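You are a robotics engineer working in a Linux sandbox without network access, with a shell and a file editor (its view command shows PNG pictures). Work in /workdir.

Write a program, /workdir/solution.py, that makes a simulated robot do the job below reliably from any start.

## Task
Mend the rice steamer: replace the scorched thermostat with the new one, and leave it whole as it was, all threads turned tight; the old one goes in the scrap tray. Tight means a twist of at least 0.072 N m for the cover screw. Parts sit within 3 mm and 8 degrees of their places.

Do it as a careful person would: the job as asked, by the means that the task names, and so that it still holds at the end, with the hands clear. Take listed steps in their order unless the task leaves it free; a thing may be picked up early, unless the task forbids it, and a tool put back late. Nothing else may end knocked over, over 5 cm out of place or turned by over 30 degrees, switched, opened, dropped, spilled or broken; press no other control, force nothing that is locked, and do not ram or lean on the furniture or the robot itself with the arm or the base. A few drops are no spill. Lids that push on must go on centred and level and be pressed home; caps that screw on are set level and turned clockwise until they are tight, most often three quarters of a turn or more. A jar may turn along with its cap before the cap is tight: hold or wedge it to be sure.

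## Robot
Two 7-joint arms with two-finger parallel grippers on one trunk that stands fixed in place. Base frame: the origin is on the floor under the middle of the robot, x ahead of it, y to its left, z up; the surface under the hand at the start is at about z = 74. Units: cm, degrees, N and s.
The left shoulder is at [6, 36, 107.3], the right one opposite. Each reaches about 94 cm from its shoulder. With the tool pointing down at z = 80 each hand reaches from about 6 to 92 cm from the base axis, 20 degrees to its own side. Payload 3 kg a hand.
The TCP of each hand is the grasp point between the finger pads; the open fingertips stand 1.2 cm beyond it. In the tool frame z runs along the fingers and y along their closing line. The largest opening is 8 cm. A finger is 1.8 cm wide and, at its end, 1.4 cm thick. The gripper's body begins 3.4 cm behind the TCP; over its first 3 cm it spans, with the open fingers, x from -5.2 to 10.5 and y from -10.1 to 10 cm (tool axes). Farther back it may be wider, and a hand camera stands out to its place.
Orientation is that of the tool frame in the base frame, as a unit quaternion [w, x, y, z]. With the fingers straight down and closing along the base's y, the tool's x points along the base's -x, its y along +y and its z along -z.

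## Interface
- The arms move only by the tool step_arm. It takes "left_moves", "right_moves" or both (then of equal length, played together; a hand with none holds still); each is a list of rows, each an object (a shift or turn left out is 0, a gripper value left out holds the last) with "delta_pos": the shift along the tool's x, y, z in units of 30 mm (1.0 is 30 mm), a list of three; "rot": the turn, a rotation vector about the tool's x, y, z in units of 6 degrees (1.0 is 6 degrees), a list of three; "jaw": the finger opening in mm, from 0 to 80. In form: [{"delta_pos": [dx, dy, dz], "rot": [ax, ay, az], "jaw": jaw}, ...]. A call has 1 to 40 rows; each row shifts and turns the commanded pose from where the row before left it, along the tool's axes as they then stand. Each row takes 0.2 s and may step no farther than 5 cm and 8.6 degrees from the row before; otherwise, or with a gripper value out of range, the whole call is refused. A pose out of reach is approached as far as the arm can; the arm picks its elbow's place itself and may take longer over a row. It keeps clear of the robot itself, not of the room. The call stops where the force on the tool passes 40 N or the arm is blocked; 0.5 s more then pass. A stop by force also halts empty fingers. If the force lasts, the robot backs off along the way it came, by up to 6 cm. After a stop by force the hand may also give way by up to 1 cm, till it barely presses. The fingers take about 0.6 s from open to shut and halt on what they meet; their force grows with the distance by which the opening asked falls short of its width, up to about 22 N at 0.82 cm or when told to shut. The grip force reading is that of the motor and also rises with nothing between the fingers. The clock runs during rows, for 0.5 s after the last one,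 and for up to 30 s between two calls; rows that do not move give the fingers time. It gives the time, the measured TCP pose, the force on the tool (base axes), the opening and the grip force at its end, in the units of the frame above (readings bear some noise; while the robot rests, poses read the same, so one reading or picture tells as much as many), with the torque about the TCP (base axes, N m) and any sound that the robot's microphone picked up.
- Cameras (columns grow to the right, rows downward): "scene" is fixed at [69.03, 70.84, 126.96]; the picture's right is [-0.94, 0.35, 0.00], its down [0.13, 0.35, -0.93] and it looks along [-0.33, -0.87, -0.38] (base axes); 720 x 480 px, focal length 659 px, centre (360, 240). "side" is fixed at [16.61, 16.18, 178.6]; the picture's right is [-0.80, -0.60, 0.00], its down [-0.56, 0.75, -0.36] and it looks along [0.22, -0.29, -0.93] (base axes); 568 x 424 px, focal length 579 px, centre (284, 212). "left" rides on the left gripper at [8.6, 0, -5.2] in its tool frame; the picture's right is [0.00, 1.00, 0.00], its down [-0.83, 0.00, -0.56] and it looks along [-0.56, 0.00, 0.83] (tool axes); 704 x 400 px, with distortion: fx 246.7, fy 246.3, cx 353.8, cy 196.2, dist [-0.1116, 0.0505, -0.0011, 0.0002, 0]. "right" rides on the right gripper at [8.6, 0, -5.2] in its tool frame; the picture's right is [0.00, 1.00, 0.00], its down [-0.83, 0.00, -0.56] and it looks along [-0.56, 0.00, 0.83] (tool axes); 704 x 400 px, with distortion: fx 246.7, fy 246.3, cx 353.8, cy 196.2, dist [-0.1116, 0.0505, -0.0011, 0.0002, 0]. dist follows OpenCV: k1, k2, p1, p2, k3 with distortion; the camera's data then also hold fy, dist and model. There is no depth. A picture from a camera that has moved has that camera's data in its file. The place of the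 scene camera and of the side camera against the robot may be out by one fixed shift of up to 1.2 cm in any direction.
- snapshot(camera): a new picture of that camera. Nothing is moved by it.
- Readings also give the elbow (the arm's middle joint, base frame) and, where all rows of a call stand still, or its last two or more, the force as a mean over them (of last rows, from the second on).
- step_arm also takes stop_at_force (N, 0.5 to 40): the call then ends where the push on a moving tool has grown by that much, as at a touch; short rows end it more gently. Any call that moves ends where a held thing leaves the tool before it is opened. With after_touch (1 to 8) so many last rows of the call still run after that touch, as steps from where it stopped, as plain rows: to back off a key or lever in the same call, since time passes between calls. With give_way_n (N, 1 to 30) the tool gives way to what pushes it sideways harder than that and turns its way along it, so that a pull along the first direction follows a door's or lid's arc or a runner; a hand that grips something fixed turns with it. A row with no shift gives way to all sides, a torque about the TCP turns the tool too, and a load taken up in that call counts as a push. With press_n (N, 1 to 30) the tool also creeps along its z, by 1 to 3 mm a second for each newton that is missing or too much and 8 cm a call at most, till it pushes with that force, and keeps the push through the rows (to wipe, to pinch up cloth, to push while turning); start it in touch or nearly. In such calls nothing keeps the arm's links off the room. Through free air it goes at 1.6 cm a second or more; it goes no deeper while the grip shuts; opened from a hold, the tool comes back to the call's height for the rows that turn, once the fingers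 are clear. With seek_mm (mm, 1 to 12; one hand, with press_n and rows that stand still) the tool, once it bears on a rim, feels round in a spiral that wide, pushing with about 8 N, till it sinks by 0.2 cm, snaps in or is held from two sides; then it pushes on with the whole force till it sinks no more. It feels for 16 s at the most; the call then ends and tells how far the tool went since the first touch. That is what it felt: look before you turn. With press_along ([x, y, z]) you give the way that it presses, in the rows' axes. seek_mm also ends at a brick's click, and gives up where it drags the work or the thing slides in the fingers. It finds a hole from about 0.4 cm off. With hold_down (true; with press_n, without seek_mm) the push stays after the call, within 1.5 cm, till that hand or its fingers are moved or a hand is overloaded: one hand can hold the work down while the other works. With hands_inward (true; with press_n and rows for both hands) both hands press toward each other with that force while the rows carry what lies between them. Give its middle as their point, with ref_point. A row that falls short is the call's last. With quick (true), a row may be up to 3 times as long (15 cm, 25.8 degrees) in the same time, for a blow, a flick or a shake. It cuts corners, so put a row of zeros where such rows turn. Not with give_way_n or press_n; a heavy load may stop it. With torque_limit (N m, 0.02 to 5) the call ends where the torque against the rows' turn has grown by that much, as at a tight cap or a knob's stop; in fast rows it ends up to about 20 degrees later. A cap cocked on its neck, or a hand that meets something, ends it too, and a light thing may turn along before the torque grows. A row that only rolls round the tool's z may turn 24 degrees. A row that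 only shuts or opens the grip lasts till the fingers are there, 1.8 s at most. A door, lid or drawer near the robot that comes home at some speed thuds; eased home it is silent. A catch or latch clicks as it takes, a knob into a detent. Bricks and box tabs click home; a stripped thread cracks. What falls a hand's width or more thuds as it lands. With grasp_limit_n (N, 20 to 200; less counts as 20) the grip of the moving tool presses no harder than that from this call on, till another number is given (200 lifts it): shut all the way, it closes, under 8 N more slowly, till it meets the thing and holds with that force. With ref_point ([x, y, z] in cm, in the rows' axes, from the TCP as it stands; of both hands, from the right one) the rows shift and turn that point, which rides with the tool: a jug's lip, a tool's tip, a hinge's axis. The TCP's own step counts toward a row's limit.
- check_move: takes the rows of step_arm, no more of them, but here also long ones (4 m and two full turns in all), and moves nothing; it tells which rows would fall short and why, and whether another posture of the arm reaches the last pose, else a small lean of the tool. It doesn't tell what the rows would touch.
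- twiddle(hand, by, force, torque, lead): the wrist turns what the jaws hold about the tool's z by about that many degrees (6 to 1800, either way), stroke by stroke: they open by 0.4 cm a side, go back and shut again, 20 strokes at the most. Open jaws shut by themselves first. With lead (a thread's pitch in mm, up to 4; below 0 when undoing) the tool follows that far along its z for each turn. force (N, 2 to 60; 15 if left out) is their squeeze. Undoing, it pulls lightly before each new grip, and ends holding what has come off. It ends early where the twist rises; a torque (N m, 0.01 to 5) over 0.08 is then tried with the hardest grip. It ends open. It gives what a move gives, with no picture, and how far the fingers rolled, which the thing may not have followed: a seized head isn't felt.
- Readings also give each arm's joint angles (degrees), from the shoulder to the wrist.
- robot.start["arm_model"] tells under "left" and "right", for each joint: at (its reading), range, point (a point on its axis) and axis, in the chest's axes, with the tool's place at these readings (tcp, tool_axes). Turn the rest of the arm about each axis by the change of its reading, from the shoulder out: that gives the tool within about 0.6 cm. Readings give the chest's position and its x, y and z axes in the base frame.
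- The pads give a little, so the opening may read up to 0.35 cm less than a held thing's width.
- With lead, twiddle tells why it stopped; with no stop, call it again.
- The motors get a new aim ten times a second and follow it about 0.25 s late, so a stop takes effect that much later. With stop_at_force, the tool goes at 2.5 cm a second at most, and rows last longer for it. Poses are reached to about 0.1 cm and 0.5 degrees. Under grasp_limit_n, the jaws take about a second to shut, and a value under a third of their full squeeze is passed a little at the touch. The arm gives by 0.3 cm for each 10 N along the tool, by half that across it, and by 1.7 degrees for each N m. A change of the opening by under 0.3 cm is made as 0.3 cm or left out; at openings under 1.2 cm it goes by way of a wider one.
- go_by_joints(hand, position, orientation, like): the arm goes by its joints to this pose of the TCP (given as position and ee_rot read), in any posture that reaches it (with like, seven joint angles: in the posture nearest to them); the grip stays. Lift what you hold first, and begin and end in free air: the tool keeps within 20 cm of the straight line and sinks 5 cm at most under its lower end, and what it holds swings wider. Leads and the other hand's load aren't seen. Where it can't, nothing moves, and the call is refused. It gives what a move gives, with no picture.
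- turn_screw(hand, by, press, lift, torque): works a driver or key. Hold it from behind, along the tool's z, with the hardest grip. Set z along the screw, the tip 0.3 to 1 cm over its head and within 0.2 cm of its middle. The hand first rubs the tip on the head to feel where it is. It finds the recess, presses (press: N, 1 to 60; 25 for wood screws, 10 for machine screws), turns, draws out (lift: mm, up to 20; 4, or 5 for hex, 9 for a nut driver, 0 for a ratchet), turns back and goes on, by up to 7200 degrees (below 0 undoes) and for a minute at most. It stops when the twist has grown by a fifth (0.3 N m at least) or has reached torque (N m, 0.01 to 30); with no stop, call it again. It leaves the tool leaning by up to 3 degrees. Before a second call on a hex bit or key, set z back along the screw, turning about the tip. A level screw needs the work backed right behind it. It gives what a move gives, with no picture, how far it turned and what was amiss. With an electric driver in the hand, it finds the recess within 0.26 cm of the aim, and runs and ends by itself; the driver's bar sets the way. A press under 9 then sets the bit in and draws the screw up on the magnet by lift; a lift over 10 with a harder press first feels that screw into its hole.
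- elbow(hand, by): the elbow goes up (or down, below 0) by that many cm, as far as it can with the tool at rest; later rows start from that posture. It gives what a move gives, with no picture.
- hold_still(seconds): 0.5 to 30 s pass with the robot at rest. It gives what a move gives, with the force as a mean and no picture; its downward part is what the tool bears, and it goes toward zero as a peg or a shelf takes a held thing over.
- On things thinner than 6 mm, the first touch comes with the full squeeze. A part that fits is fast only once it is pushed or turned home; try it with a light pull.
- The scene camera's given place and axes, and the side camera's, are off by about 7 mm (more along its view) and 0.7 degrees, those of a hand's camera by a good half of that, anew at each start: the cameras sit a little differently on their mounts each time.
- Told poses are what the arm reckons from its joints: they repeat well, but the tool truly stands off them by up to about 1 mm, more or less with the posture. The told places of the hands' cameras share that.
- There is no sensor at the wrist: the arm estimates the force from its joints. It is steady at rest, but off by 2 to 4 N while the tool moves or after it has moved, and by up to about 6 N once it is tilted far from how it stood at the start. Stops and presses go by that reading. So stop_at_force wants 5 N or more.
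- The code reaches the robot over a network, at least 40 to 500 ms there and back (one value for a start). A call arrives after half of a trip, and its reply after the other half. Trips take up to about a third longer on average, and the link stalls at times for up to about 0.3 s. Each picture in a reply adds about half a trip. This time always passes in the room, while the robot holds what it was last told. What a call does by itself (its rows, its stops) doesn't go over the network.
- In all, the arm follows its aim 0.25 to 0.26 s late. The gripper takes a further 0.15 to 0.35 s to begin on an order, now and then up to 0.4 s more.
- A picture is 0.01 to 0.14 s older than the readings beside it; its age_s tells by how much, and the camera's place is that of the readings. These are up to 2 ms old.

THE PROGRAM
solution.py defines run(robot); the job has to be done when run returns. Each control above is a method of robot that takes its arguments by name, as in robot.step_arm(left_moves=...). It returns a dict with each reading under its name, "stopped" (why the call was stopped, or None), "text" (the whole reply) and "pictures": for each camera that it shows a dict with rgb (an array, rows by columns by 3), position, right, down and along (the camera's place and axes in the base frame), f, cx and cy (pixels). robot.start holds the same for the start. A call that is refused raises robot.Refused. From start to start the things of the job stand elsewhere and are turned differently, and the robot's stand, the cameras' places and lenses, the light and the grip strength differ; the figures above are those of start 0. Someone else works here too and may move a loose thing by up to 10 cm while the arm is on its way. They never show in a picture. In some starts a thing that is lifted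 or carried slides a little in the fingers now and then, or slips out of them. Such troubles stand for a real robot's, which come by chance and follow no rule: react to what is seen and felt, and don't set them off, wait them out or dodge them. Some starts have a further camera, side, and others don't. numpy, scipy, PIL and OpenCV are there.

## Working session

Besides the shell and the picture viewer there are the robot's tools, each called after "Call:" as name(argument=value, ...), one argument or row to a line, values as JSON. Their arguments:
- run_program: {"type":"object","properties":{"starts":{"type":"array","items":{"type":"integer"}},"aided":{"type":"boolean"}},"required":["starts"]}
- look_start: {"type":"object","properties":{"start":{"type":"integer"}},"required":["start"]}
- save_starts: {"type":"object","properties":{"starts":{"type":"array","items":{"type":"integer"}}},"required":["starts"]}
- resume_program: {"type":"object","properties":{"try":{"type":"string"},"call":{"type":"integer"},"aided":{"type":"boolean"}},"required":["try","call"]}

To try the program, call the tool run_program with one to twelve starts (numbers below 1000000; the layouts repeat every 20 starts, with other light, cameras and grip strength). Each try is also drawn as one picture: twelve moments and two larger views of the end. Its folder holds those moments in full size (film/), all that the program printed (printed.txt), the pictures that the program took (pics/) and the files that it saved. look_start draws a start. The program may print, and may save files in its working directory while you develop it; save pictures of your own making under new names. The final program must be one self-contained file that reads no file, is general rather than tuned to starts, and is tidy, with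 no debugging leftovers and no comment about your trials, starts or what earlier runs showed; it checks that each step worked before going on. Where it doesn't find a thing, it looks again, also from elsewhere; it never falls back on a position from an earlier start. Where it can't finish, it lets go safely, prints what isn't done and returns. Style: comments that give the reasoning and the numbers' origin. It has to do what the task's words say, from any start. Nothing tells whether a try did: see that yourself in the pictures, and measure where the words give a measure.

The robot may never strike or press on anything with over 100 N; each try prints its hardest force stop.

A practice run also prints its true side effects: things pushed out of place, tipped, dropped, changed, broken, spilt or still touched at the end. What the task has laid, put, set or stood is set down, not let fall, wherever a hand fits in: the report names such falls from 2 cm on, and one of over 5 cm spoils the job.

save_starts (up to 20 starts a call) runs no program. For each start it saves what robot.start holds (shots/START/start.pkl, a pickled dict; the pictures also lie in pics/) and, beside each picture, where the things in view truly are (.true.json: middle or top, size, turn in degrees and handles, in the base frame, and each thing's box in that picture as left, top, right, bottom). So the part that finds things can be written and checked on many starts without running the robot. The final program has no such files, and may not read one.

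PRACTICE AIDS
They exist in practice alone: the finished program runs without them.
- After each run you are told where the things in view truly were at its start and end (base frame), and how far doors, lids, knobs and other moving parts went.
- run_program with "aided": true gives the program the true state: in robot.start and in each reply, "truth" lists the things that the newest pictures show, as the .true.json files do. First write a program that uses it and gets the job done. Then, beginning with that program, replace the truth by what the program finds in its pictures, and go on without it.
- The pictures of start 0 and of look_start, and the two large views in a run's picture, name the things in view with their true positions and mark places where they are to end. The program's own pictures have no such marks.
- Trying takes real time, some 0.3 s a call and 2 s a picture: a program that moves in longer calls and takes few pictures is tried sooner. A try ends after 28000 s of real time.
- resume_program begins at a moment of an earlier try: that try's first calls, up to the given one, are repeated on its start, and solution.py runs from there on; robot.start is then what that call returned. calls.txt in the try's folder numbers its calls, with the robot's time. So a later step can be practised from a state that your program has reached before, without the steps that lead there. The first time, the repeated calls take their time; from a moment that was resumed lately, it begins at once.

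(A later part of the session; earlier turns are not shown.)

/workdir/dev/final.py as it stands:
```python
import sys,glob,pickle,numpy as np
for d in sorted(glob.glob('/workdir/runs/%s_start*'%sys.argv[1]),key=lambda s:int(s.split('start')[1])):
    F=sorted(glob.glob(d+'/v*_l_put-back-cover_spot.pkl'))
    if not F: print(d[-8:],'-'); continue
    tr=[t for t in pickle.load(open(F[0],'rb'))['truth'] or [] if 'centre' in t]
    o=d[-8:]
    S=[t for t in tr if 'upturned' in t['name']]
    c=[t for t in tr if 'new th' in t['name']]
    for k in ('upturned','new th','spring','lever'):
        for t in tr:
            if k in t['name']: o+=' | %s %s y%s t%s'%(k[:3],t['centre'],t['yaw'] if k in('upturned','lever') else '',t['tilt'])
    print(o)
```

Call:
run_program(
  starts=[120,121,122,123,124,125,126,127,128,129,130,131],
  aided=true,
)

```text
start 120: the program ran to its end; ended at 1277 s after 722 calls; force stops 0; side effects: none; picture: runs/031_start120/film.png
truly, at the start (base frame, cm): new thermostat middle [55.3, -11.5, 77.1], turned 156.0 degrees; rice steamer bottom cover middle [47.8, 8.5, 90.7], turned -90.0 degrees; cover screw middle [47.8, 16.1, 89.9], turned -90.0 degrees; cover screw middle [47.8, 0.9, 89.9], turned -90.0 degrees; scrap top [37.8, -17.0, 75.6], turned -90.0 degrees; upturned rice steamer middle [46.7, 8.5, 82.9], turned -90.0 degrees; rice steamer leaflet middle [75.2, -21.4, 87.3], turned -86.0 degrees; rice steamer job board middle [44.8, 8.5, 75.1], turned -90.0 degrees
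truly, at the end (base frame, cm): new thermostat middle [47.9, 8.4, 87.1], turned 170.0 degrees; rice steamer bottom cover middle [47.9, 8.4, 90.7], turned -90.0 degrees; cover screw middle [47.9, 16.0, 89.9], turned 67.0 degrees; cover screw middle [47.8, 0.8, 89.9], turned 152.0 degrees; scorched thermostat middle [38.0, -17.0, 77.5], turned -89.0 degrees; scrap top [37.8, -17.0, 75.6], turned -90.0 degrees; scrap tray middle [37.8, -17.0, 76.6], turned -90.0 degrees; rice steamer leaflet middle [75.2, -21.4, 87.3], turned -86.0 degrees; upturned rice steamer middle [46.8, 8.4, 82.9], turned -90.0 degrees
The steamer is mended.

start 121: the program ran to its end; ended at 1418 s after 636 calls; force stops 0; side effects: none; picture: runs/031_start121/film.png
truly, at the start (base frame, cm): new thermostat middle [61.1, -8.1, 77.1], turned 111.0 degrees; rice steamer bottom cover middle [57.8, 8.5, 90.7], turned -90.0 degrees; cover screw middle [57.8, 16.1, 89.9], turned -90.0 degrees; scrap top [47.8, -17.0, 75.6], turned -90.0 degrees; upturned rice steamer middle [56.7, 8.5, 82.9], turned -90.0 degrees; scrap tray middle [47.8, -17.0, 76.6], turned -90.0 degrees; stubby screwdriver middle [41.8, 0.0, 76.8], turned -90.0 degrees; rice steamer job board middle [54.8, 8.5, 75.1], turned -90.0 degrees
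truly, at the end (base frame, cm): new thermostat middle [58.0, 8.4, 87.1], turned 21.0 degrees; rice steamer bottom cover middle [58.0, 8.4, 90.7], turned -91.0 degrees; cover screw middle [58.0, 16.0, 89.9], turned -115.0 degrees; cover screw middle [57.9, 0.8, 89.9], turned -133.0 degrees; scorched thermostat middle [48.0, -16.9, 77.5], turned -90.0 degrees; scrap top [47.8, -17.0, 75.6], turned -90.0 degrees; scrap tray middle [47.8, -17.0, 76.6], turned -90.0 degrees; upturned rice steamer middle [56.9, 8.4, 82.9], turned -90.0 degrees
The steamer is mended.

start 122: the program ran to its end; ended at 1313 s after 620 calls; force stops 0; side effects: none; picture: runs/031_start122/film.png
truly, at the start (base frame, cm): new thermostat middle [57.2, -5.2, 77.1], turned 92.0 degrees; rice steamer bottom cover middle [47.8, 13.5, 90.7], turned -90.0 degrees; cover screw middle [47.8, 21.1, 89.9], turned -90.0 degrees; cover screw middle [47.8, 5.9, 89.9], turned -90.0 degrees; scrap top [37.8, -12.0, 75.6], turned -90.0 degrees; upturned rice steamer middle [46.7, 13.5, 82.9], turned -90.0 degrees; scrap tray middle [37.8, -12.0, 76.6], turned -90.0 degrees; rice steamer leaflet middle [79.6, -13.9, 87.3], turned -99.0 degrees; rice steamer job board middle [44.8, 13.5, 75.1], turned -90.0 degrees; stubby screwdriver middle [31.8, 5.0, 76.8], turned -90.0 degrees
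truly, at the end (base frame, cm): new thermostat middle [48.0, 13.4, 87.1], turned 106.0 degrees; rice steamer bottom cover middle [48.1, 13.4, 90.7], turned -90.0 degrees; cover screw middle [48.1, 21.0, 89.9], turned -93.0 degrees; cover screw middle [48.1, 5.8, 89.9], turned -119.0 degrees; scorched thermostat middle [38.1, -11.9, 77.5], turned -90.0 degrees; scrap top [37.8, -12.0, 75.6], turned -90.0 degrees; upturned rice steamer middle [47.0, 13.4, 82.9], turned -90.0 degrees; scrap tray middle [37.8, -12.0, 76.6], turned -90.0 degrees; rice steamer job board middle [44.9, 13.5, 75.1], turned -90.0 degrees; rice steamer leaflet middle [79.6, -13.9, 87.3], turned -99.0 degrees
Trying again: the cover slipped out of the fingers.
The steamer is mended.

start 123: the program ran to its end; ended at 1260 s after 605 calls; force stops 0; side effects: none; picture: runs/031_start123/film.png
truly, at the start (base frame, cm): new thermostat middle [66.2, -14.9, 77.1], turned 36.0 degrees; rice steamer bottom cover middle [57.8, 3.5, 90.7], turned -90.0 degrees; cover screw middle [57.8, 11.1, 89.9], turned -90.0 degrees; cover screw middle [57.8, -4.1, 89.9], turned -90.0 degrees; scrap top [47.8, -22.0, 75.6], turned -90.0 degrees; upturned rice steamer middle [56.7, 3.5, 82.9], turned -90.0 degrees; scrap tray middle [47.8, -22.0, 76.6], turned -90.0 degrees; rice steamer job board middle [54.8, 3.5, 75.1], turned -90.0 degrees; rice steamer leaflet middle [85.5, -24.0, 87.3], turned -94.0 degrees
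truly, at the end (base frame, cm): new thermostat middle [58.0, 3.1, 87.1], turned 51.0 degrees; rice steamer bottom cover middle [58.0, 3.2, 90.7], turned -90.0 degrees; cover screw middle [58.0, 10.8, 89.9], turned -115.0 degrees; cover screw middle [57.9, -4.4, 89.9], turned -126.0 degrees; scorched thermostat middle [48.1, -22.2, 77.5], turned -91.0 degrees; scrap top [47.8, -22.0, 75.6], turned -90.0 degrees; scrap tray middle [47.8, -22.0, 76.6], turned -90.0 degrees; rice steamer leaflet middle [85.5, -24.0, 87.3], turned -94.0 degrees; stubby screwdriver middle [41.7, -4.9, 76.8], turned -90.0 degrees
The steamer is mended.

start 124: the program ran to its end; ended at 1325 s after 694 calls; force stops 0; side effects: none; picture: runs/031_start124/film.png
truly, at the start (base frame, cm): new thermostat middle [69.1, -6.9, 77.1], turned 45.0 degrees; rice steamer bottom cover middle [57.8, 13.5, 90.7], turned -90.0 degrees; cover screw middle [57.8, 21.1, 89.9], turned -90.0 degrees; cover screw middle [57.8, 5.9, 89.9], turned -90.0 degrees; scrap top [47.8, -12.0, 75.6], turned -90.0 degrees; upturned rice steamer middle [56.7, 13.5, 82.9], turned -90.0 degrees; scrap tray middle [47.8, -12.0, 76.6], turned -90.0 degrees; rice steamer leaflet middle [84.0, -12.0, 87.3], turned -92.0 degrees; stubby screwdriver middle [41.8, 5.0, 76.8], turned -90.0 degrees; rice steamer job board middle [54.8, 13.5, 75.1], turned -90.0 degrees
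truly, at the end (base frame, cm): rice steamer bottom cover middle [57.3, 13.5, 90.7], turned -85.0 degrees; cover screw middle [56.6, 21.1, 89.9], turned 178.0 degrees; cover screw middle [58.1, 6.0, 89.9], turned -114.0 degrees; scorched thermostat middle [48.0, -12.1, 77.5], turned -90.0 degrees; scrap top [47.8, -12.0, 75.6], turned -90.0 degrees; scrap tray middle [47.8, -12.0, 76.6], turned -90.0 degrees; upturned rice steamer middle [56.3, 13.4, 82.9], turned -84.0 degrees; rice steamer job board middle [54.9, 13.4, 75.1], turned -90.0 degrees
The steamer is mended.

start 125: the program ran to its end; ended at 1202 s after 625 calls; force stops 0; side effects: none; picture: runs/031_start125/film.png
truly, at the start (base frame, cm): new thermostat middle [59.2, -11.9, 77.1], turned -19.0 degrees; rice steamer bottom cover middle [52.8, 8.5, 90.7], turned -90.0 degrees; cover screw middle [52.8, 16.1, 89.9], turned -90.0 degrees; cover screw middle [52.8, 0.9, 89.9], turned -90.0 degrees; scrap top [42.8, -17.0, 75.6], turned -90.0 degrees; upturned rice steamer middle [51.7, 8.5, 82.9], turned -90.0 degrees; rice steamer job board middle [49.8, 8.5, 75.1], turned -90.0 degrees; rice steamer leaflet middle [85.7, -18.5, 87.3], turned -82.0 degrees; scrap tray middle [42.8, -17.0, 76.6], turned -90.0 degrees
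truly, at the end (base frame, cm): new thermostat middle [53.0, 8.2, 87.1], turned -5.0 degrees; rice steamer bottom cover middle [53.0, 8.3, 90.7], turned -90.0 degrees; cover screw middle [53.0, 15.9, 89.9], turned -112.0 degrees; cover screw middle [53.0, 0.7, 89.9], turned -124.0 degrees; scorched thermostat middle [43.0, -17.0, 77.5], turned -89.0 degrees; scrap top [42.8, -17.0, 75.6], turned -90.0 degrees; scrap tray middle [42.8, -17.0, 76.6], turned -90.0 degrees; upturned rice steamer middle [52.0, 8.3, 82.9], turned -90.0 degrees; rice steamer leaflet middle [85.7, -18.5, 87.3], turned -82.0 degrees
The steamer is mended.

start 126: the program ran to its end; ended at 1451 s after 741 calls; force stops 0; side effects: none; picture: runs/031_start126/film.png
truly, at the start (base frame, cm): new thermostat middle [69.5, -6.5, 77.1], turned -108.0 degrees; rice steamer bottom cover middle [57.8, 13.5, 90.7], turned -90.0 degrees; cover screw middle [57.8, 21.1, 89.9], turned -90.0 degrees; cover screw middle [57.8, 5.9, 89.9], turned -90.0 degrees; scrap top [47.8, -12.0, 75.6], turned -90.0 degrees; scrap tray middle [47.8, -12.0, 76.6], turned -90.0 degrees; rice steamer leaflet middle [89.0, -15.5, 87.3], turned -99.0 degrees; upturned rice steamer middle [56.7, 13.5, 82.9], turned -90.0 degrees; stubby screwdriver middle [41.8, 5.0, 76.8], turned -90.0 degrees
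truly, at the end (base frame, cm): rice steamer bottom cover middle [58.1, 13.4, 90.7], turned -90.0 degrees; cover screw middle [58.1, 21.0, 89.9], turned -94.0 degrees; cover screw middle [58.0, 5.8, 89.9], turned 157.0 degrees; scorched thermostat middle [48.0, -12.3, 77.5], turned -91.0 degrees; scrap top [47.8, -12.0, 75.6], turned -90.0 degrees; scrap tray middle [47.8, -12.0, 76.6], turned -90.0 degrees; upturned rice steamer middle [57.0, 13.4, 82.9], turned -90.0 degrees; rice steamer job board middle [54.9, 13.5, 75.1], turned -90.0 degrees
The steamer is mended.

start 127: the program ran to its end; ended at 1229 s after 696 calls; force stops 0; side effects: none; picture: runs/031_start127/film.png
truly, at the start (base frame, cm): new thermostat middle [68.7, -3.4, 77.1], turned -47.0 degrees; rice steamer bottom cover middle [57.8, 13.5, 90.7], turned -90.0 degrees; cover screw middle [57.8, 21.1, 89.9], turned -90.0 degrees; scrap top [53.1, -10.9, 75.6], turned 82.0 degrees; upturned rice steamer middle [56.7, 13.5, 82.9], turned -90.0 degrees; scrap tray middle [53.1, -10.9, 76.6], turned 82.0 degrees; rice steamer job board middle [54.8, 13.5, 75.1], turned -90.0 degrees
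truly, at the end (base frame, cm): new thermostat middle [58.0, 13.5, 87.1], turned -46.0 degrees; rice steamer bottom cover middle [58.1, 13.4, 90.7], turned -90.0 degrees; cover screw middle [58.0, 21.0, 89.9], turned -89.0 degrees; cover screw middle [58.1, 5.8, 89.9], turned -122.0 degrees; scorched thermostat middle [53.4, -11.0, 77.5], turned -83.0 degrees; scrap top [53.1, -10.9, 75.6], turned 82.0 degrees; scrap tray middle [53.1, -10.9, 76.6], turned 82.0 degrees; upturned rice steamer middle [57.0, 13.4, 82.9], turned -90.0 degrees; rice steamer job board middle [54.9, 13.5, 75.1], turned -90.0 degrees
The steamer is mended.

start 128: the program ran to its end; ended at 1148 s after 660 calls; force stops 0; side effects: none; picture: runs/031_start128/film.png
truly, at the start (base frame, cm): new thermostat middle [59.1, -5.9, 77.1], turned 124.0 degrees; rice steamer bottom cover middle [52.8, 13.5, 90.7], turned -90.0 degrees; cover screw middle [52.8, 21.1, 89.9], turned -90.0 degrees; cover screw middle [52.8, 5.9, 89.9], turned -90.0 degrees; scrap top [42.8, -12.0, 75.6], turned -90.0 degrees; upturned rice steamer middle [51.7, 13.5, 82.9], turned -90.0 degrees; rice steamer job board middle [49.8, 13.5, 75.1], turned -90.0 degrees; stubby screwdriver middle [36.8, 5.0, 76.8], turned -90.0 degrees; scrap tray middle [42.8, -12.0, 76.6], turned -90.0 degrees; rice steamer leaflet middle [85.0, -13.8, 87.3], turned -90.0 degrees
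truly, at the end (base frame, cm): new thermostat middle [52.9, 13.3, 87.1], turned 140.0 degrees; rice steamer bottom cover middle [52.9, 13.3, 90.7], turned -90.0 degrees; cover screw middle [53.0, 21.0, 89.9], turned 83.0 degrees; cover screw middle [52.9, 5.8, 89.9], turned 160.0 degrees; scorched thermostat middle [43.1, -12.0, 77.5], turned -90.0 degrees; scrap top [42.8, -12.0, 75.6], turned -90.0 degrees; scrap tray middle [42.8, -12.0, 76.6], turned -90.0 degrees; upturned rice steamer middle [51.9, 13.4, 82.9], turned -90.0 degrees; rice steamer job board middle [49.8, 13.5, 75.1], turned -90.0 degrees
Trying again: the right hand was stopped on its way.
The steamer is mended.

start 129: the program ran to its end; ended at 1368 s after 670 calls; force stops 0; side effects: none; picture: runs/031_start129/film.png
truly, at the start (base frame, cm): new thermostat middle [58.8, -5.0, 77.1], turned 168.0 degrees; rice steamer bottom cover middle [47.8, 13.5, 90.7], turned -90.0 degrees; cover screw middle [47.8, 21.1, 89.9], turned -90.0 degrees; cover screw middle [47.8, 5.9, 89.9], turned -90.0 degrees; scrap top [37.8, -12.0, 75.6], turned -90.0 degrees; rice steamer leaflet middle [79.3, -10.0, 87.3], turned -105.0 degrees; upturned rice steamer middle [46.7, 13.5, 82.9], turned -90.0 degrees
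truly, at the end (base frame, cm): new thermostat middle [48.2, 13.5, 87.1], turned 167.0 degrees; rice steamer bottom cover middle [48.2, 13.4, 90.7], turned -90.0 degrees; cover screw middle [48.2, 5.9, 89.9], turned -105.0 degrees; scorched thermostat middle [38.1, -11.9, 77.5], turned -90.0 degrees; scrap top [37.8, -12.0, 75.6], turned -90.0 degrees; upturned rice steamer middle [47.1, 13.5, 82.9], turned -90.0 degrees; scrap tray middle [37.8, -12.0, 76.6], turned -90.0 degrees; rice steamer job board middle [44.9, 13.5, 75.1], turned -90.0 degrees; rice steamer leaflet middle [79.3, -10.0, 87.3], turned -105.0 degrees
The steamer is mended.

start 130: the program ran to its end; ended at 1342 s after 658 calls; force stops 0; side effects: none; picture: runs/031_start130/film.png
truly, at the start (base frame, cm): new thermostat middle [52.2, -8.7, 77.1], turned 78.0 degrees; rice steamer bottom cover middle [47.8, 8.5, 90.7], turned -90.0 degrees; cover screw middle [47.8, 16.1, 89.9], turned -90.0 degrees; cover screw middle [47.8, 0.9, 89.9], turned -90.0 degrees; scrap top [37.8, -17.0, 75.6], turned -90.0 degrees; upturned rice steamer middle [46.7, 8.5, 82.9], turned -90.0 degrees; rice steamer leaflet middle [76.1, -14.0, 87.3], turned -96.0 degrees; rice steamer job board middle [44.8, 8.5, 75.1], turned -90.0 degrees; scrap tray middle [37.8, -17.0, 76.6], turned -90.0 degrees; stubby screwdriver middle [31.8, 0.0, 76.8], turned -90.0 degrees
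truly, at the end (base frame, cm): rice steamer bottom cover middle [47.9, 8.4, 90.7], turned -90.0 degrees; cover screw middle [48.0, 16.0, 89.9], turned -103.0 degrees; cover screw middle [47.9, 0.8, 89.9], turned -54.0 degrees; scorched thermostat middle [38.1, -16.9, 77.5], turned -83.0 degrees; scrap top [37.8, -17.0, 75.6], turned -90.0 degrees; scrap tray middle [37.8, -17.0, 76.6], turned -90.0 degrees; rice steamer leaflet middle [76.1, -14.0, 87.3], turned -96.0 degrees; upturned rice steamer middle [46.9, 8.4, 82.9], turned -90.0 degrees
The steamer is mended.

start 131: the program ran to its end; ended at 1210 s after 665 calls; force stops 1, the hardest at 40 N; side effects: none; picture: runs/031_start131/film.png
truly, at the start (base frame, cm): new thermostat middle [58.7, -13.2, 77.1], turned 16.0 degrees; rice steamer bottom cover middle [52.8, 3.5, 90.7], turned -90.0 degrees; cover screw middle [52.8, 11.1, 89.9], turned -90.0 degrees; cover screw middle [52.8, -4.1, 89.9], turned -90.0 degrees; scrap top [42.8, -22.0, 75.6], turned -90.0 degrees; upturned rice steamer middle [51.7, 3.5, 82.9], turned -90.0 degrees; scrap tray middle [42.8, -22.0, 76.6], turned -90.0 degrees; rice steamer job board middle [49.8, 3.5, 75.1], turned -90.0 degrees
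truly, at the end (base frame, cm): new thermostat middle [53.0, 3.5, 87.1], turned -74.0 degrees; rice steamer bottom cover middle [53.0, 3.5, 90.7], turned -91.0 degrees; cover screw middle [53.0, 11.1, 89.9], turned -131.0 degrees; cover screw middle [52.9, -4.1, 89.9], turned -145.0 degrees; scorched thermostat middle [43.1, -21.8, 77.5], turned -90.0 degrees; scrap top [42.8, -22.0, 75.6], turned -90.0 degrees; scrap tray middle [42.8, -22.0, 76.6], turned -90.0 degrees; rice steamer leaflet middle [80.0, -25.6, 87.3], turned -86.0 degrees; stubby screwdriver middle [36.7, -4.8, 76.8], turned -93.0 degrees
Trying again: the screwdriver slipped out of the fingers.
Trying again: the lever slipped out of the fingers.
The steamer is mended.
```

```bash
cd /workdir && python3 dev/brief.py 031 d | cut -c1-260; python3 dev/final.py 031; cat dev/turns.py
```

```text
== 031_start120 [' 1277 END elbow -0.31']
  q cover 0.45 f_calibr 0.85 cover re 1.00 screwdri 0.67 scrap tr 0.82 new ther 0.79 f_hand_o 0.78 f_gauge_ 0.81 f_set_ti 0.73 lever 0.74 steamer 0.79 old ther 0.61 f_seat 0.46 f_check_ 0.98
  d  | 16 21 27 34 37 x x 42 48 52 54 | 13 x x 20 26 32 37 41 x x x x x 45 53 52 | 49 43 x x x x x 37 31 24 19 10 8 | x x 49 x x 44 44 31 36 24 x x 15 9 8
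  tipx max 0.22 touches 9 tight 14 elbow y r 45 l 41
== 031_start121 [' 1418 END elbow 0.2']
  q cover 0.91 f_calibr 0.79 cover re 0.91 screwdri 0.74 scrap tr 0.83 new ther 0.88 f_hand_o 0.72 f_gauge_ 0.76 f_set_ti 0.70 lever 0.70 steamer 0.82 old ther 0.58 f_seat 0.50 f_check_ 0.95
  d  | 14 21 26 30 39 43 49 53 54 | 18 23 27 32 39 56 50 55 54 | 48 43 36 32 27 20 13 8 | 48 43 36 45 29 24 18 12 11
  tipx max 0.26 touches 12 tight 22 elbow y r 40 l 40
== 031_start122 [' 1313 END elbow -0.3']
     856 PRINT Trying again: the cover slipped out of the fingers.
  q cover 0.93 f_calibr 0.72 cover re 0.94 screwdri 0.66 scrap tr 0.76 new ther 0.98 f_hand_o 0.74 f_gauge_ 0.82 f_set_ti 0.67 lever 0.68 steamer 0.81 old ther 0.66 f_seat 0.44 f_check_ 0.95
  d  | 12 19 24 29 36 42 46 49 50 | 12 16 23 26 31 38 42 45 46 | 47 41 37 29 21 13 5 1 | 48 42 36 30 21 17 9 6
  tipx max 0.10 touches 11 tight 13 elbow y r 41 l 39
== 031_start123 [' 1260 END elbow 0.21']
  q cover 0.92 f_calibr 0.37 cover re 0.94 screwdri 0.69 scrap tr 0.67 new ther 0.92 f_hand_o 0.71 f_gauge_ 0.76 f_set_ti 0.66 lever 0.65 steamer 0.87 old ther 0.63 f_seat 0.49 f_check_ 0.93
  d  | 15 21 26 30 36 42 48 52 51 | 16 21 26 31 39 44 48 52 50 | 47 42 35 29 23 15 9 7 | 49 44 39 33 26 21 15 10
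  tipx max 0.10 touches 8 tight 11 elbow y r 41 l 40
== 031_start124 [' 1325 END elbow -0.61']
  q cover 0.56 f_calibr 0.86 cover re 0.80 screwdri 0.68 scrap tr 0.57 new ther 0.89 f_hand_o 0.66 f_gauge_ 0.79 f_set_ti 0.66 lever 0.76 steamer 0.78 old ther 0.70 f_seat 0.51 f_check_ 0.96
  d  | 14 19 24 31 37 x x x 44 x x x 47 50 50 | x x 11 20 27 31 37 41 46 51 x x x x x 55 | 45 40 34 x x x 27 21 14 9 6 | 50 46 39 x 33 27 19 14 9
  tipx max 0.21 touches 8 tight 12 elbow y r 38 l 40
== 031_start125 [' 1202 END elbow -0.61']
  q cover 0.95 f_calibr 0.86 cover re 0.90 screwdri 0.61 scrap tr 0.58 new ther 0.84 f_hand_o 0.76 f_gauge_ 0.79 f_set_ti 0.61 lever 0.75 steamer 0.79 old ther 0.60 f_seat 0.40 f_check_ 0.90
  d  | 17 23 26 33 40 45 51 52 53 | 16 22 24 31 38 40 44 46 x 51 | 47 41 37 38 23 17 9 0 0 | 48 45 37 33 27 19 12 6
  tipx max 0.26 touches 8 tight 13 elbow y r 43 l 40
== 031_start126 [' 1451 END elbow -0.19']
  q cover 0.76 f_calibr 0.84 cover re 0.82 screwdri 0.69 scrap tr 0.72 new ther 0.81 f_hand_o 0.69 f_gauge_ 0.82 f_set_ti 0.64 lever 0.76 steamer 0.82 old ther 0.62 f_seat 0.51 f_check_ 0.94
  d  | 13 17 22 27 32 37 40 44 45 | 11 12 14 x x 20 23 28 34 x x 35 35 37 36 36 35 35 | x x 52 42 38 x x x 27 20 14 7 4 -2 | 48 38 34 27 20 x 10 4 -4 -4
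  tipx max 0.38 touches 8 tight 48 elbow y r 38 l 40
== 031_start127 [' 1229 END elbow 0.1']
  q cover 0.67 f_calibr 0.81 cover re 0.97 screwdri 0.70 scrap tr 0.68 new ther 0.89 f_hand_o 0.74 f_gauge_ 0.86 f_set_ti 0.68 lever 0.78 steamer 0.79 old ther 0.64 f_seat 0.42 f_check_ 0.94
  d  | x x 13 19 26 34 36 42 47 52 49 | x x 15 x x x x x 21 27 33 39 45 48 x x 53 53 | x x x x 47 44 37 30 25 18 10 6 | x x x 46 44 36 29 22 19 12 6
  tipx max 0.29 touches 8 tight 14 elbow y r 38 l 40
== 031_start128 [' 1148 END elbow -1.1']
     746     r pick/hover/travel n19 [ 49.77 -35.49  27.92] y88.5 F [-0.9  1.3  1.2] Tz 0.14 gap 2.62 J[-19 -35 -13] J7 -77.4 E[  6 -42 139] LEANT  on something, up to 22 N 
     746 PRINT Trying again: the right hand was stopped on its way.
  q cover 0.95 f_calibr 0.85 cover re 0.82 screwdri 0.65 scrap tr 0.79 new ther 0.92 f_hand_o 0.73 f_gauge_ 0.87 f_set_ti 0.63 lever 0.73 steamer 0.82 old ther 0.66 f_seat 0.50 f_check_ 0.91
  d  | 16 22 29 34 39 x 43 50 51 53 | 14 20 26 31 39 45 50 52 53 | x x x 49 x 44 39 31 26 21 14 8 8 | x 50 46 37 33 28 22 17 9 9
  tipx max 0.20 touches 8 tight 19 elbow y r 42 l 39
== 031_start129 [' 1367 END elbow 0.1']
  q cover 0.94 f_calibr 0.83 cover re 0.88 screwdri 0.67 scrap tr 0.58 new ther 0.86 f_hand_o 0.75 f_gauge_ 0.84 f_set_ti 0.71 lever 0.74 steamer 0.82 old ther 0.59 f_seat 0.51 f_check_ 0.96
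  d  | 13 17 24 30 35 41 49 52 50 | 16 x x 20 27 30 37 43 49 54 51 | 45 43 x x x 37 32 26 23 16 12 5 5 | 44 39 x x x 31 28 21 13 8 2
  tipx max 0.19 touches 9 tight 12 elbow y r 41 l 40
== 031_start130 [' 1342 END elbow -1.8']
  q cover 0.93 f_calibr 0.82 cover re 0.92 screwdri 0.68 scrap tr 0.80 new ther 0.96 f_hand_o 0.69 f_gauge_ 0.81 f_set_ti 0.80 lever 0.76 steamer 0.83 old ther 0.59 f_seat 0.46 f_check_ 0.96
  d  | 12 19 24 31 39 43 52 54 53 | 14 21 25 32 39 x x x x 41 50 51 53 | 47 39 37 27 24 16 11 6 | 47 41 36 28 24 17 9 7
  tipx max 0.18 touches 16 tight 13 elbow y r 46 l 41
== 031_start131 [' 1210 END elbow 0.1']
     120 PRINT Trying again: the screwdriver slipped out of the fingers.
  MOVED   124   SPOT screwdriver [ 36.83 -12.04   0.71] y-88.5 l7.0 moved 2.47 [0.22, 0.22, 0.18, 0.25, 0.29, 0.29, 0.
     576 PRINT Trying again: the lever slipped out of the fingers.
  q cover 0.93 f_calibr 0.81 cover re 0.93 screwdri 0.65 scrap tr 0.75 new ther 0.98 f_hand_o 0.67 f_gauge_ 0.80 f_set_ti 0.73 lever 0.67 steamer 0.86 old ther 0.64 f_seat 0.43 f_check_ 0.92
  d  | 11 16 24 28 34 42 46 50 50 | x x 13 19 27 31 35 42 50 53 52 | 48 40 34 28 23 18 10 4 | 47 41 34 29 23 17 11 8
  tipx max 0.23 touches 10 tight 13 elbow y r 44 l 41
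start120 | upt [46.8, 8.5, 82.9] y-90.0 t0 | new [47.9, 8.5, 87.1] y t0 | spr [47.9, 8.4, 87.6] y t0 | lev [44.6, 8.5, 88.8] y-89.0 t0
start121 | upt [56.8, 8.5, 82.9] y-90.0 t0 | new [57.9, 8.5, 87.1] y t0 | spr [57.8, 8.5, 87.6] y t0 | lev [54.6, 8.5, 88.8] y-90.0 t0
start122 | upt [46.9, 13.5, 82.9] y-90.0 t0 | new [47.9, 13.5, 87.1] y t0 | spr [47.8, 13.5, 87.6] y t0 | lev [44.7, 13.5, 88.8] y-90.0 t0
start123 | upt [56.9, 3.3, 82.9] y-90.0 t0 | new [57.9, 3.2, 87.1] y t0 | spr [57.9, 3.2, 87.6] y t0 | lev [54.6, 3.2, 88.8] y-90.0 t0
start124 | upt [56.2, 13.5, 82.9] y-84.0 t0 | new [57.2, 13.6, 87.1] y t0 | spr [57.2, 13.6, 87.6] y t0 | lev [54.0, 13.2, 88.8] y-84.0 t0
start125 | upt [51.9, 8.4, 82.9] y-90.0 t0 | new [52.9, 8.3, 87.1] y t0 | spr [52.9, 8.4, 87.6] y t0 | lev [49.7, 8.3, 88.8] y-90.0 t0
start126 | upt [56.8, 13.4, 82.9] y-90.0 t0 | new [57.9, 13.4, 87.1] y t0 | spr [58.0, 13.4, 87.6] y t0 | lev [54.6, 13.5, 88.8] y-90.0 t0
start127 | upt [56.8, 13.5, 82.9] y-90.0 t0 | new [57.8, 13.5, 87.1] y t0 | spr [57.9, 13.5, 87.6] y t0 | lev [54.6, 13.5, 88.8] y-90.0 t0
start128 | upt [51.8, 13.4, 82.9] y-90.0 t0 | new [52.8, 13.4, 87.1] y t0 | spr [52.7, 13.4, 87.6] y t0 | lev [49.5, 13.4, 88.8] y-90.0 t0
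start129 | upt [46.9, 13.5, 82.9] y-90.0 t0 | new [48.0, 13.6, 87.1] y t0 | spr [48.0, 13.5, 87.6] y t0 | lev [44.7, 13.6, 88.8] y-90.0 t0
start130 | upt [46.8, 8.5, 82.9] y-90.0 t0 | new [47.9, 8.5, 87.1] y t0 | spr [47.9, 8.5, 87.6] y t0 | lev [44.6, 8.6, 88.8] y-90.0 t0
start131 | upt [51.8, 3.5, 82.9] y-90.0 t0 | new [52.9, 3.5, 87.1] y t0 | spr [52.9, 3.5, 87.6] y t0 | lev [49.6, 3.6, 88.8] y-90.0 t0
import sys,glob,re,numpy as np
run=sys.argv[1]
for d in sorted(glob.glob('/workdir/runs/%s_start*'%run),key=lambda s:int(s.split('start')[1])):
    o=d.split('start')[1]; last={}; key=None
    for l in open(d+'/log.txt'):
        if 'STEP undo' in l or 'STEP tighten' in l: o+='\n   '+l.split()[2][0]+('1' if '-7.6' not in l else '2')+':'; i=0 if '-7.6' not in l else 1; sg=1 if 'undo' in l else -1
        if re.search(r'/stroke n|twist n',l) and 'screw' in l:
            S=re.findall(r'screw \[([-\d.]+), ([-\d.]+), ([-\d.]+)\] y([-\d.]+) t(\d+)',l); S=sorted([list(map(float,s)) for s in S if float(s[2])<92],key=lambda s:-s[1])
            if len(S)<2: o+=' ?'; continue
            if '/stroke n' in l: o+=' %d%s'%((sg*(S[i][3]-last.get(i,-90))+20)%360-20,'!' if 'STOP' in l else '')
            last={0:S[0][3],1:S[1][3]}
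    print(o.replace('\n   ',' |'))
```

```bash
cd /workdir && python3 dev/turns.py 031; grep -n "LEANT" -B6 -A6 runs/031_start128/log.txt | cut -c1-260; echo; awk '$1>=108 && $1<=135' runs/031_start131/log.txt | cut -c1-260
```

```text
120 |u1: 237 270 271 270 270 182 268 181 271 |u2: 220 271 273 268 269 182 269 269 273 |t1: 241 267 270 269 272 269 270 187! |t2: 236 270 262 188 258 193 269 268 87!
121 |u1: 240 271 270 271 270 269 270 271 274 |u2: 225 271 270 270 270 263 278 270 273 |t1: 238 269 271 181 269 269 270 254! |t2: 234 210 267 211 240 269 270 183 143!
122 |u1: 243 271 270 270 271 270 271 270 274 |u2: 226 270 270 270 271 270 271 269 274 |t1: 240 271 268 269 270 271 270 178! |t2: 243 269 268 267 270 270 270 190!
123 |u1: 235 272 271 270 270 270 270 272 269 |u2: 221 270 270 271 270 271 268 271 273 |t1: 243 267 268 269 271 270 270 191! |t2: 241 210 265 270 271 269 269 254!
124 |u1: 244 271 270 270 272 268 183 270 271 |u2: 230 274 270 270 268 181 269 269 -6! |t1: 243 267 270 271 270 270 270 186! |t2: 231 210 266 269 272 270 269 246!
125 |u1: 237 272 271 269 271 269 270 270 273 |u2: 222 271 270 270 272 181 181 180 178 |t1: 238 268 269 248 116 270 269 270 100! |t2: 229 211 268 270 269 271 270 252!
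126 |u1: 244 271 270 270 270 270 269 270 274 |u2: 230 270 271 271 270 269 270 272 272 270 271 268 271 270 |t1: 21! 245 271 270 271 269 270 46! 196! |t2: 240 210 268 269 269 184 267 268 29!
127 |u1: 244 274 270 269 269 269 271 269 274 |u2: 229 ? 184 271 269 270 270 270 271 |t1: 239 269 180 268 269 270 269 264! |t2: 242 210 269 268 271 269 270 251!
128 |u1: 244 274 269 270 272 179 267 184 269 |u2: 227 272 273 269 269 270 269 181 273 |t1: 239 183 268 181 270 269 269 270 75! |t2: 150 267 269 182 271 268 270 270 62!
129 |u1: 243 271 271 269 270 269 271 270 274 |u2: 226 271 270 273 268 270 269 270 274 |t1: 235 270 182 178 184 181 265 185 264 89! |t2: 237 270 270 184 267 270 269 264!
130 |u1: 236 271 270 271 269 271 269 270 274 |u2: 220 270 270 271 270 270 270 270 315! |t1: 242 268 269 269 272 269 270 175! |t2: 194 268 269 270 270 270 270 205!
131 |u1: 214 270 270 271 271 272 269 270 271 |u2: 196 274 270 268 269 271 273 269 271 |t1: 242 267 270 270 270 270 270 184! |t2: 241 212 267 271 271 268 270 247!
574-  740     l seat/release/move n5 [52.87 13.45 21.82] y-0.2 F [ 2.7  0.1 -3.1] Tz -0.13 gap 5.63 J[ 3 24 -2] J7 26.7 E[ 15  32 138]    
575-  740    LOOK v066_l_put-back-cover_seat drift 0.030
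576-  740    FIT put_back_cover/seat [52.84 13.39 14.9 ] y-0.1 l0.0 q 0.96 d [ 0.04 -0.03  0.  ] [ 0.    0.   -0.15] 
577-  740 STEP tighten [array([0. , 7.6, 0. ])] floors 75.23 75.2
578-  743     l make_way/park/travel n12 [50.02 44.05 28.03] y-0.2 F [ 1.7 -0.4  1.6] Tz 0.06 gap 5.63 J[-14   2   1] J7 -11.0 E[  6  36 140]    
579-  744     r fetch_driver/pick/jaws n2 [ 49.97 -35.99  27.97] y0.0 F [-1.3  0.7  1.6] Tz 0.09 gap 2.62 J[-17 -23  -8] J7 6.3 E[  6 -40 140]    
580:  746     r pick/hover/travel n19 [ 49.77 -35.49  27.92] y88.5 F [-0.9  1.3  1.2] Tz 0.14 gap 2.62 J[-19 -35 -13] J7 -77.4 E[  6 -42 139] LEANT  on something, up to 22 N chest position  STOP in row 8 the arm was blocked (forearm on something outside); the 
581-  746 PRINT Trying again: the right hand was stopped on its way.
582-  748     r fetch_driver/pick/jaws n2 [ 49.78 -35.52  27.91] y88.2 F [-1.   0.8  1. ] Tz 0.11 gap 2.62 J[-16 -17  -6] J7 -82.9 E[  5 -39 140]    
583-  752     r pick/hover/travel n14 [36.5   2.23 22.04] y89.4 F [-0.8 -0.5  0.8] Tz -0.05 gap 2.62 J[-4 11  9] J7 -45.5 E[  9 -31 139]    
584-  754     r hover/travel/move n6 [36.52  2.16  6.92] y89.8 F [-0.1 -0.1  2.2] Tz 0.11 gap 2.62 J[17 10  5] J7 -44.8 E[ 18 -24 135]    
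585-  754    LOOK v067_r_tighten_spot drift 0.243
586-  754   SPOT screwdriver [36.44  0.42  0.75] y-90.5 l7.0 moved 0.03 [0.65, 0.28, 0.61, 0.15, 0.16, 0.28, 0.32] 0.6s driver [36.7, 5.1, 76.8] y-90.0 t0

  109     r lift/grasp/move n3 [36.72 -8.09  3.84] y89.3 F [-0.6 -0.2 -0.9] Tz 0.04 gap 2.59 J[16 14 13] J7 -61.0 E[ 20 -26 135]    
  110     r grasp/settle/move n3 [36.8  -8.16  3.84] y88.8 F [-1.2 -0.7 -0.1] Tz 0.01 gap 2.59 J[16 14 14] J7 -60.7 E[ 20 -26 135]    
  112     r lift/grasp/move n7 [36.76 -7.84  1.46] y89.4 F [-1.   0.1  0.5] Tz 0.11 gap 2.59 J[21 14 13] J7 -61.1 E[ 22 -25 134]    
  113     r grasp/settle/move n3 [36.78 -7.82  1.37] y88.8 F [-0.3 -1.1  0.3] Tz 0.15 gap 2.59 J[22 13 13] J7 -60.4 E[ 22 -25 134]    
  115     r grasp/close/jaws n2 [36.77 -7.82  1.37] y88.9 F [-0.9 -0.9  0.5] Tz 0.16 gap 0.5 J[22 13 13] J7 -60.4 E[ 22 -25 134]    
  116     r lift/grasp/close n1 [36.78 -7.82  1.37] y88.9 F [-1.  -1.1  0.4] Tz 0.16 gap 0.5 J[22 13 13] J7 -60.4 E[ 22 -25 134]    
  117     r fetch_driver/pick/lift n5 [36.78 -7.85  2.22] y88.9 F [-0.7  0.3 -1.4] Tz 0.01 gap 0.5 J[20 13 13] J7 -60.1 E[ 21 -25 134]    
  119     r pick/lift/move n5 [36.76 -7.8   4.39] y88.9 F [-0.9  0.9 -1.1] Tz 0.05 gap 0.5 J[15 14 13] J7 -59.7 E[ 19 -27 136]    
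  120     r fetch_driver/hand_over/travel n13 [36.73 -7.78 14.04] y88.8 F [-0.2  0.2 -0.2] Tz 0.01 gap 0.0 J[-4 16 15] J7 -59.6 E[ 10 -31 139]   STOP in row 3 the held thing left the tool; the commanded pose is now the measured  
  120 PRINT Trying again: the screwdriver slipped out of the fingers.
  121     r fetch_driver/pick/jaws n2 [36.73 -7.78 14.05] y88.9 F [-0.2  0.3  0.2] Tz 0.01 gap 2.59 J[-4 16 15] J7 -59.6 E[ 10 -31 139]    
  123     r pick/hover/travel n4 [36.73 -7.78 14.05] y88.9 F [-0.3  0.2  0.1] Tz 0.01 gap 2.59 J[-4 16 15] J7 -59.6 E[ 10 -31 139]    
  124     r hover/travel/move n4 [36.74 -7.79  6.93] y89.0 F [-0.6  0.1  0.3] Tz 0.23 gap 2.59 J[10 16 14] J7 -60.0 E[ 17 -28 137]    
  124    LOOK v021_r_undo_spot drift 0.201
  124   SPOT screwdriver [ 36.83 -12.04   0.71] y-88.5 l7.0 moved 2.47 [0.22, 0.22, 0.18, 0.25, 0.29, 0.29, 0.29, 0.65, 0.17, 0.26, 0.29, 0.14, 0.22] 0.9s driver [36.5, -7.5, 76.8] y-90.0 t22
  127     r pick/hover/travel n7 [ 36.74 -10.23  22.03] y91.0 F [-1.3 -0.7 -0.1] Tz 0.08 gap 2.59 J[-19  14  16] J7 -64.5 E[  3 -35 140]    
  129     r hover/travel/move n6 [ 36.8  -10.28   6.87] y91.4 F [ 0.3 -0.6 -0.2] Tz 0.04 gap 2.59 J[ 8 15 18] J7 -68.5 E[ 16 -29 137]    
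  129    LOOK v022_r_undo_spot drift 0.208
  129   SPOT screwdriver [ 36.83 -12.06   0.71] y-88.7 l7.0 moved 0.03 [0.74, 0.69, 0.14, 0.25, 0.12, 0.2, 0.29] 0.6s driver [36.5, -7.5, 76.8] y-90.0 t22
  132     r lift/grasp/move n3 [ 36.82 -10.63   3.84] y91.6 F [ 0.6 -0.2  0.3] Tz 0.05 gap 2.59 J[15 15 18] J7 -69.6 E[ 19 -27 136]    
  133     r grasp/settle/move n3 [ 36.83 -10.63   3.84] y91.0 F [-1.   0.4  0.6] Tz 0.02 gap 2.59 J[15 16 19] J7 -70.1 E[ 20 -27 136]    
  135     r lift/grasp/move n7 [ 36.89 -10.24   1.4 ] y91.5 F [-1.6 -1.4  0.6] Tz 0.19 gap 2.59 J[20 16 18] J7 -70.3 E[ 22 -26 134]    
```

```bash
cd /workdir && ls runs/031_start128/film runs/031_start128/pics | head -40; ls shots/8/pics; python3 - <<'E'
import cv2,numpy as np,glob
a=[cv2.imread(f) for f in sorted(glob.glob('/workdir/shots/8/pics/*.png')) if 'scene' in f or 'side' in f]
h=max(i.shape[0] for i in a); cv2.imwrite('/tmp/a.png',np.hstack([np.pad(i,((0,h-i.shape[0]),(0,0),(0,0))) for i in a]))
E
```

```text
runs/031_start128/film:
00_0s.png
01_51s.png
02_92s.png
03_132s.png
04_195s.png
05_279s.png
06_356s.png
07_495s.png
08_680s.png
09_841s.png
10_986s.png
11_1148s.png

runs/031_start128/pics:
000_left.json
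000_left.png
000_right.json
000_right.png
000_scene.json
000_scene.png
000_side.json
000_side.png
003_right.json
003_right.png
008_left.json
008_left.png
013_left.json
013_left.png
015_left.json
015_left.png
018_left.json
018_left.png
020_left.json
020_left.png
022_left.json
022_left.png
025_left.json
025_left.png
029_left.json
000_left.json
000_left.png
000_left.true.json
000_right.json
000_right.png
000_right.true.json
000_scene.json
000_scene.png
000_scene.true.json
000_side.json
000_side.png
000_side.true.json
```

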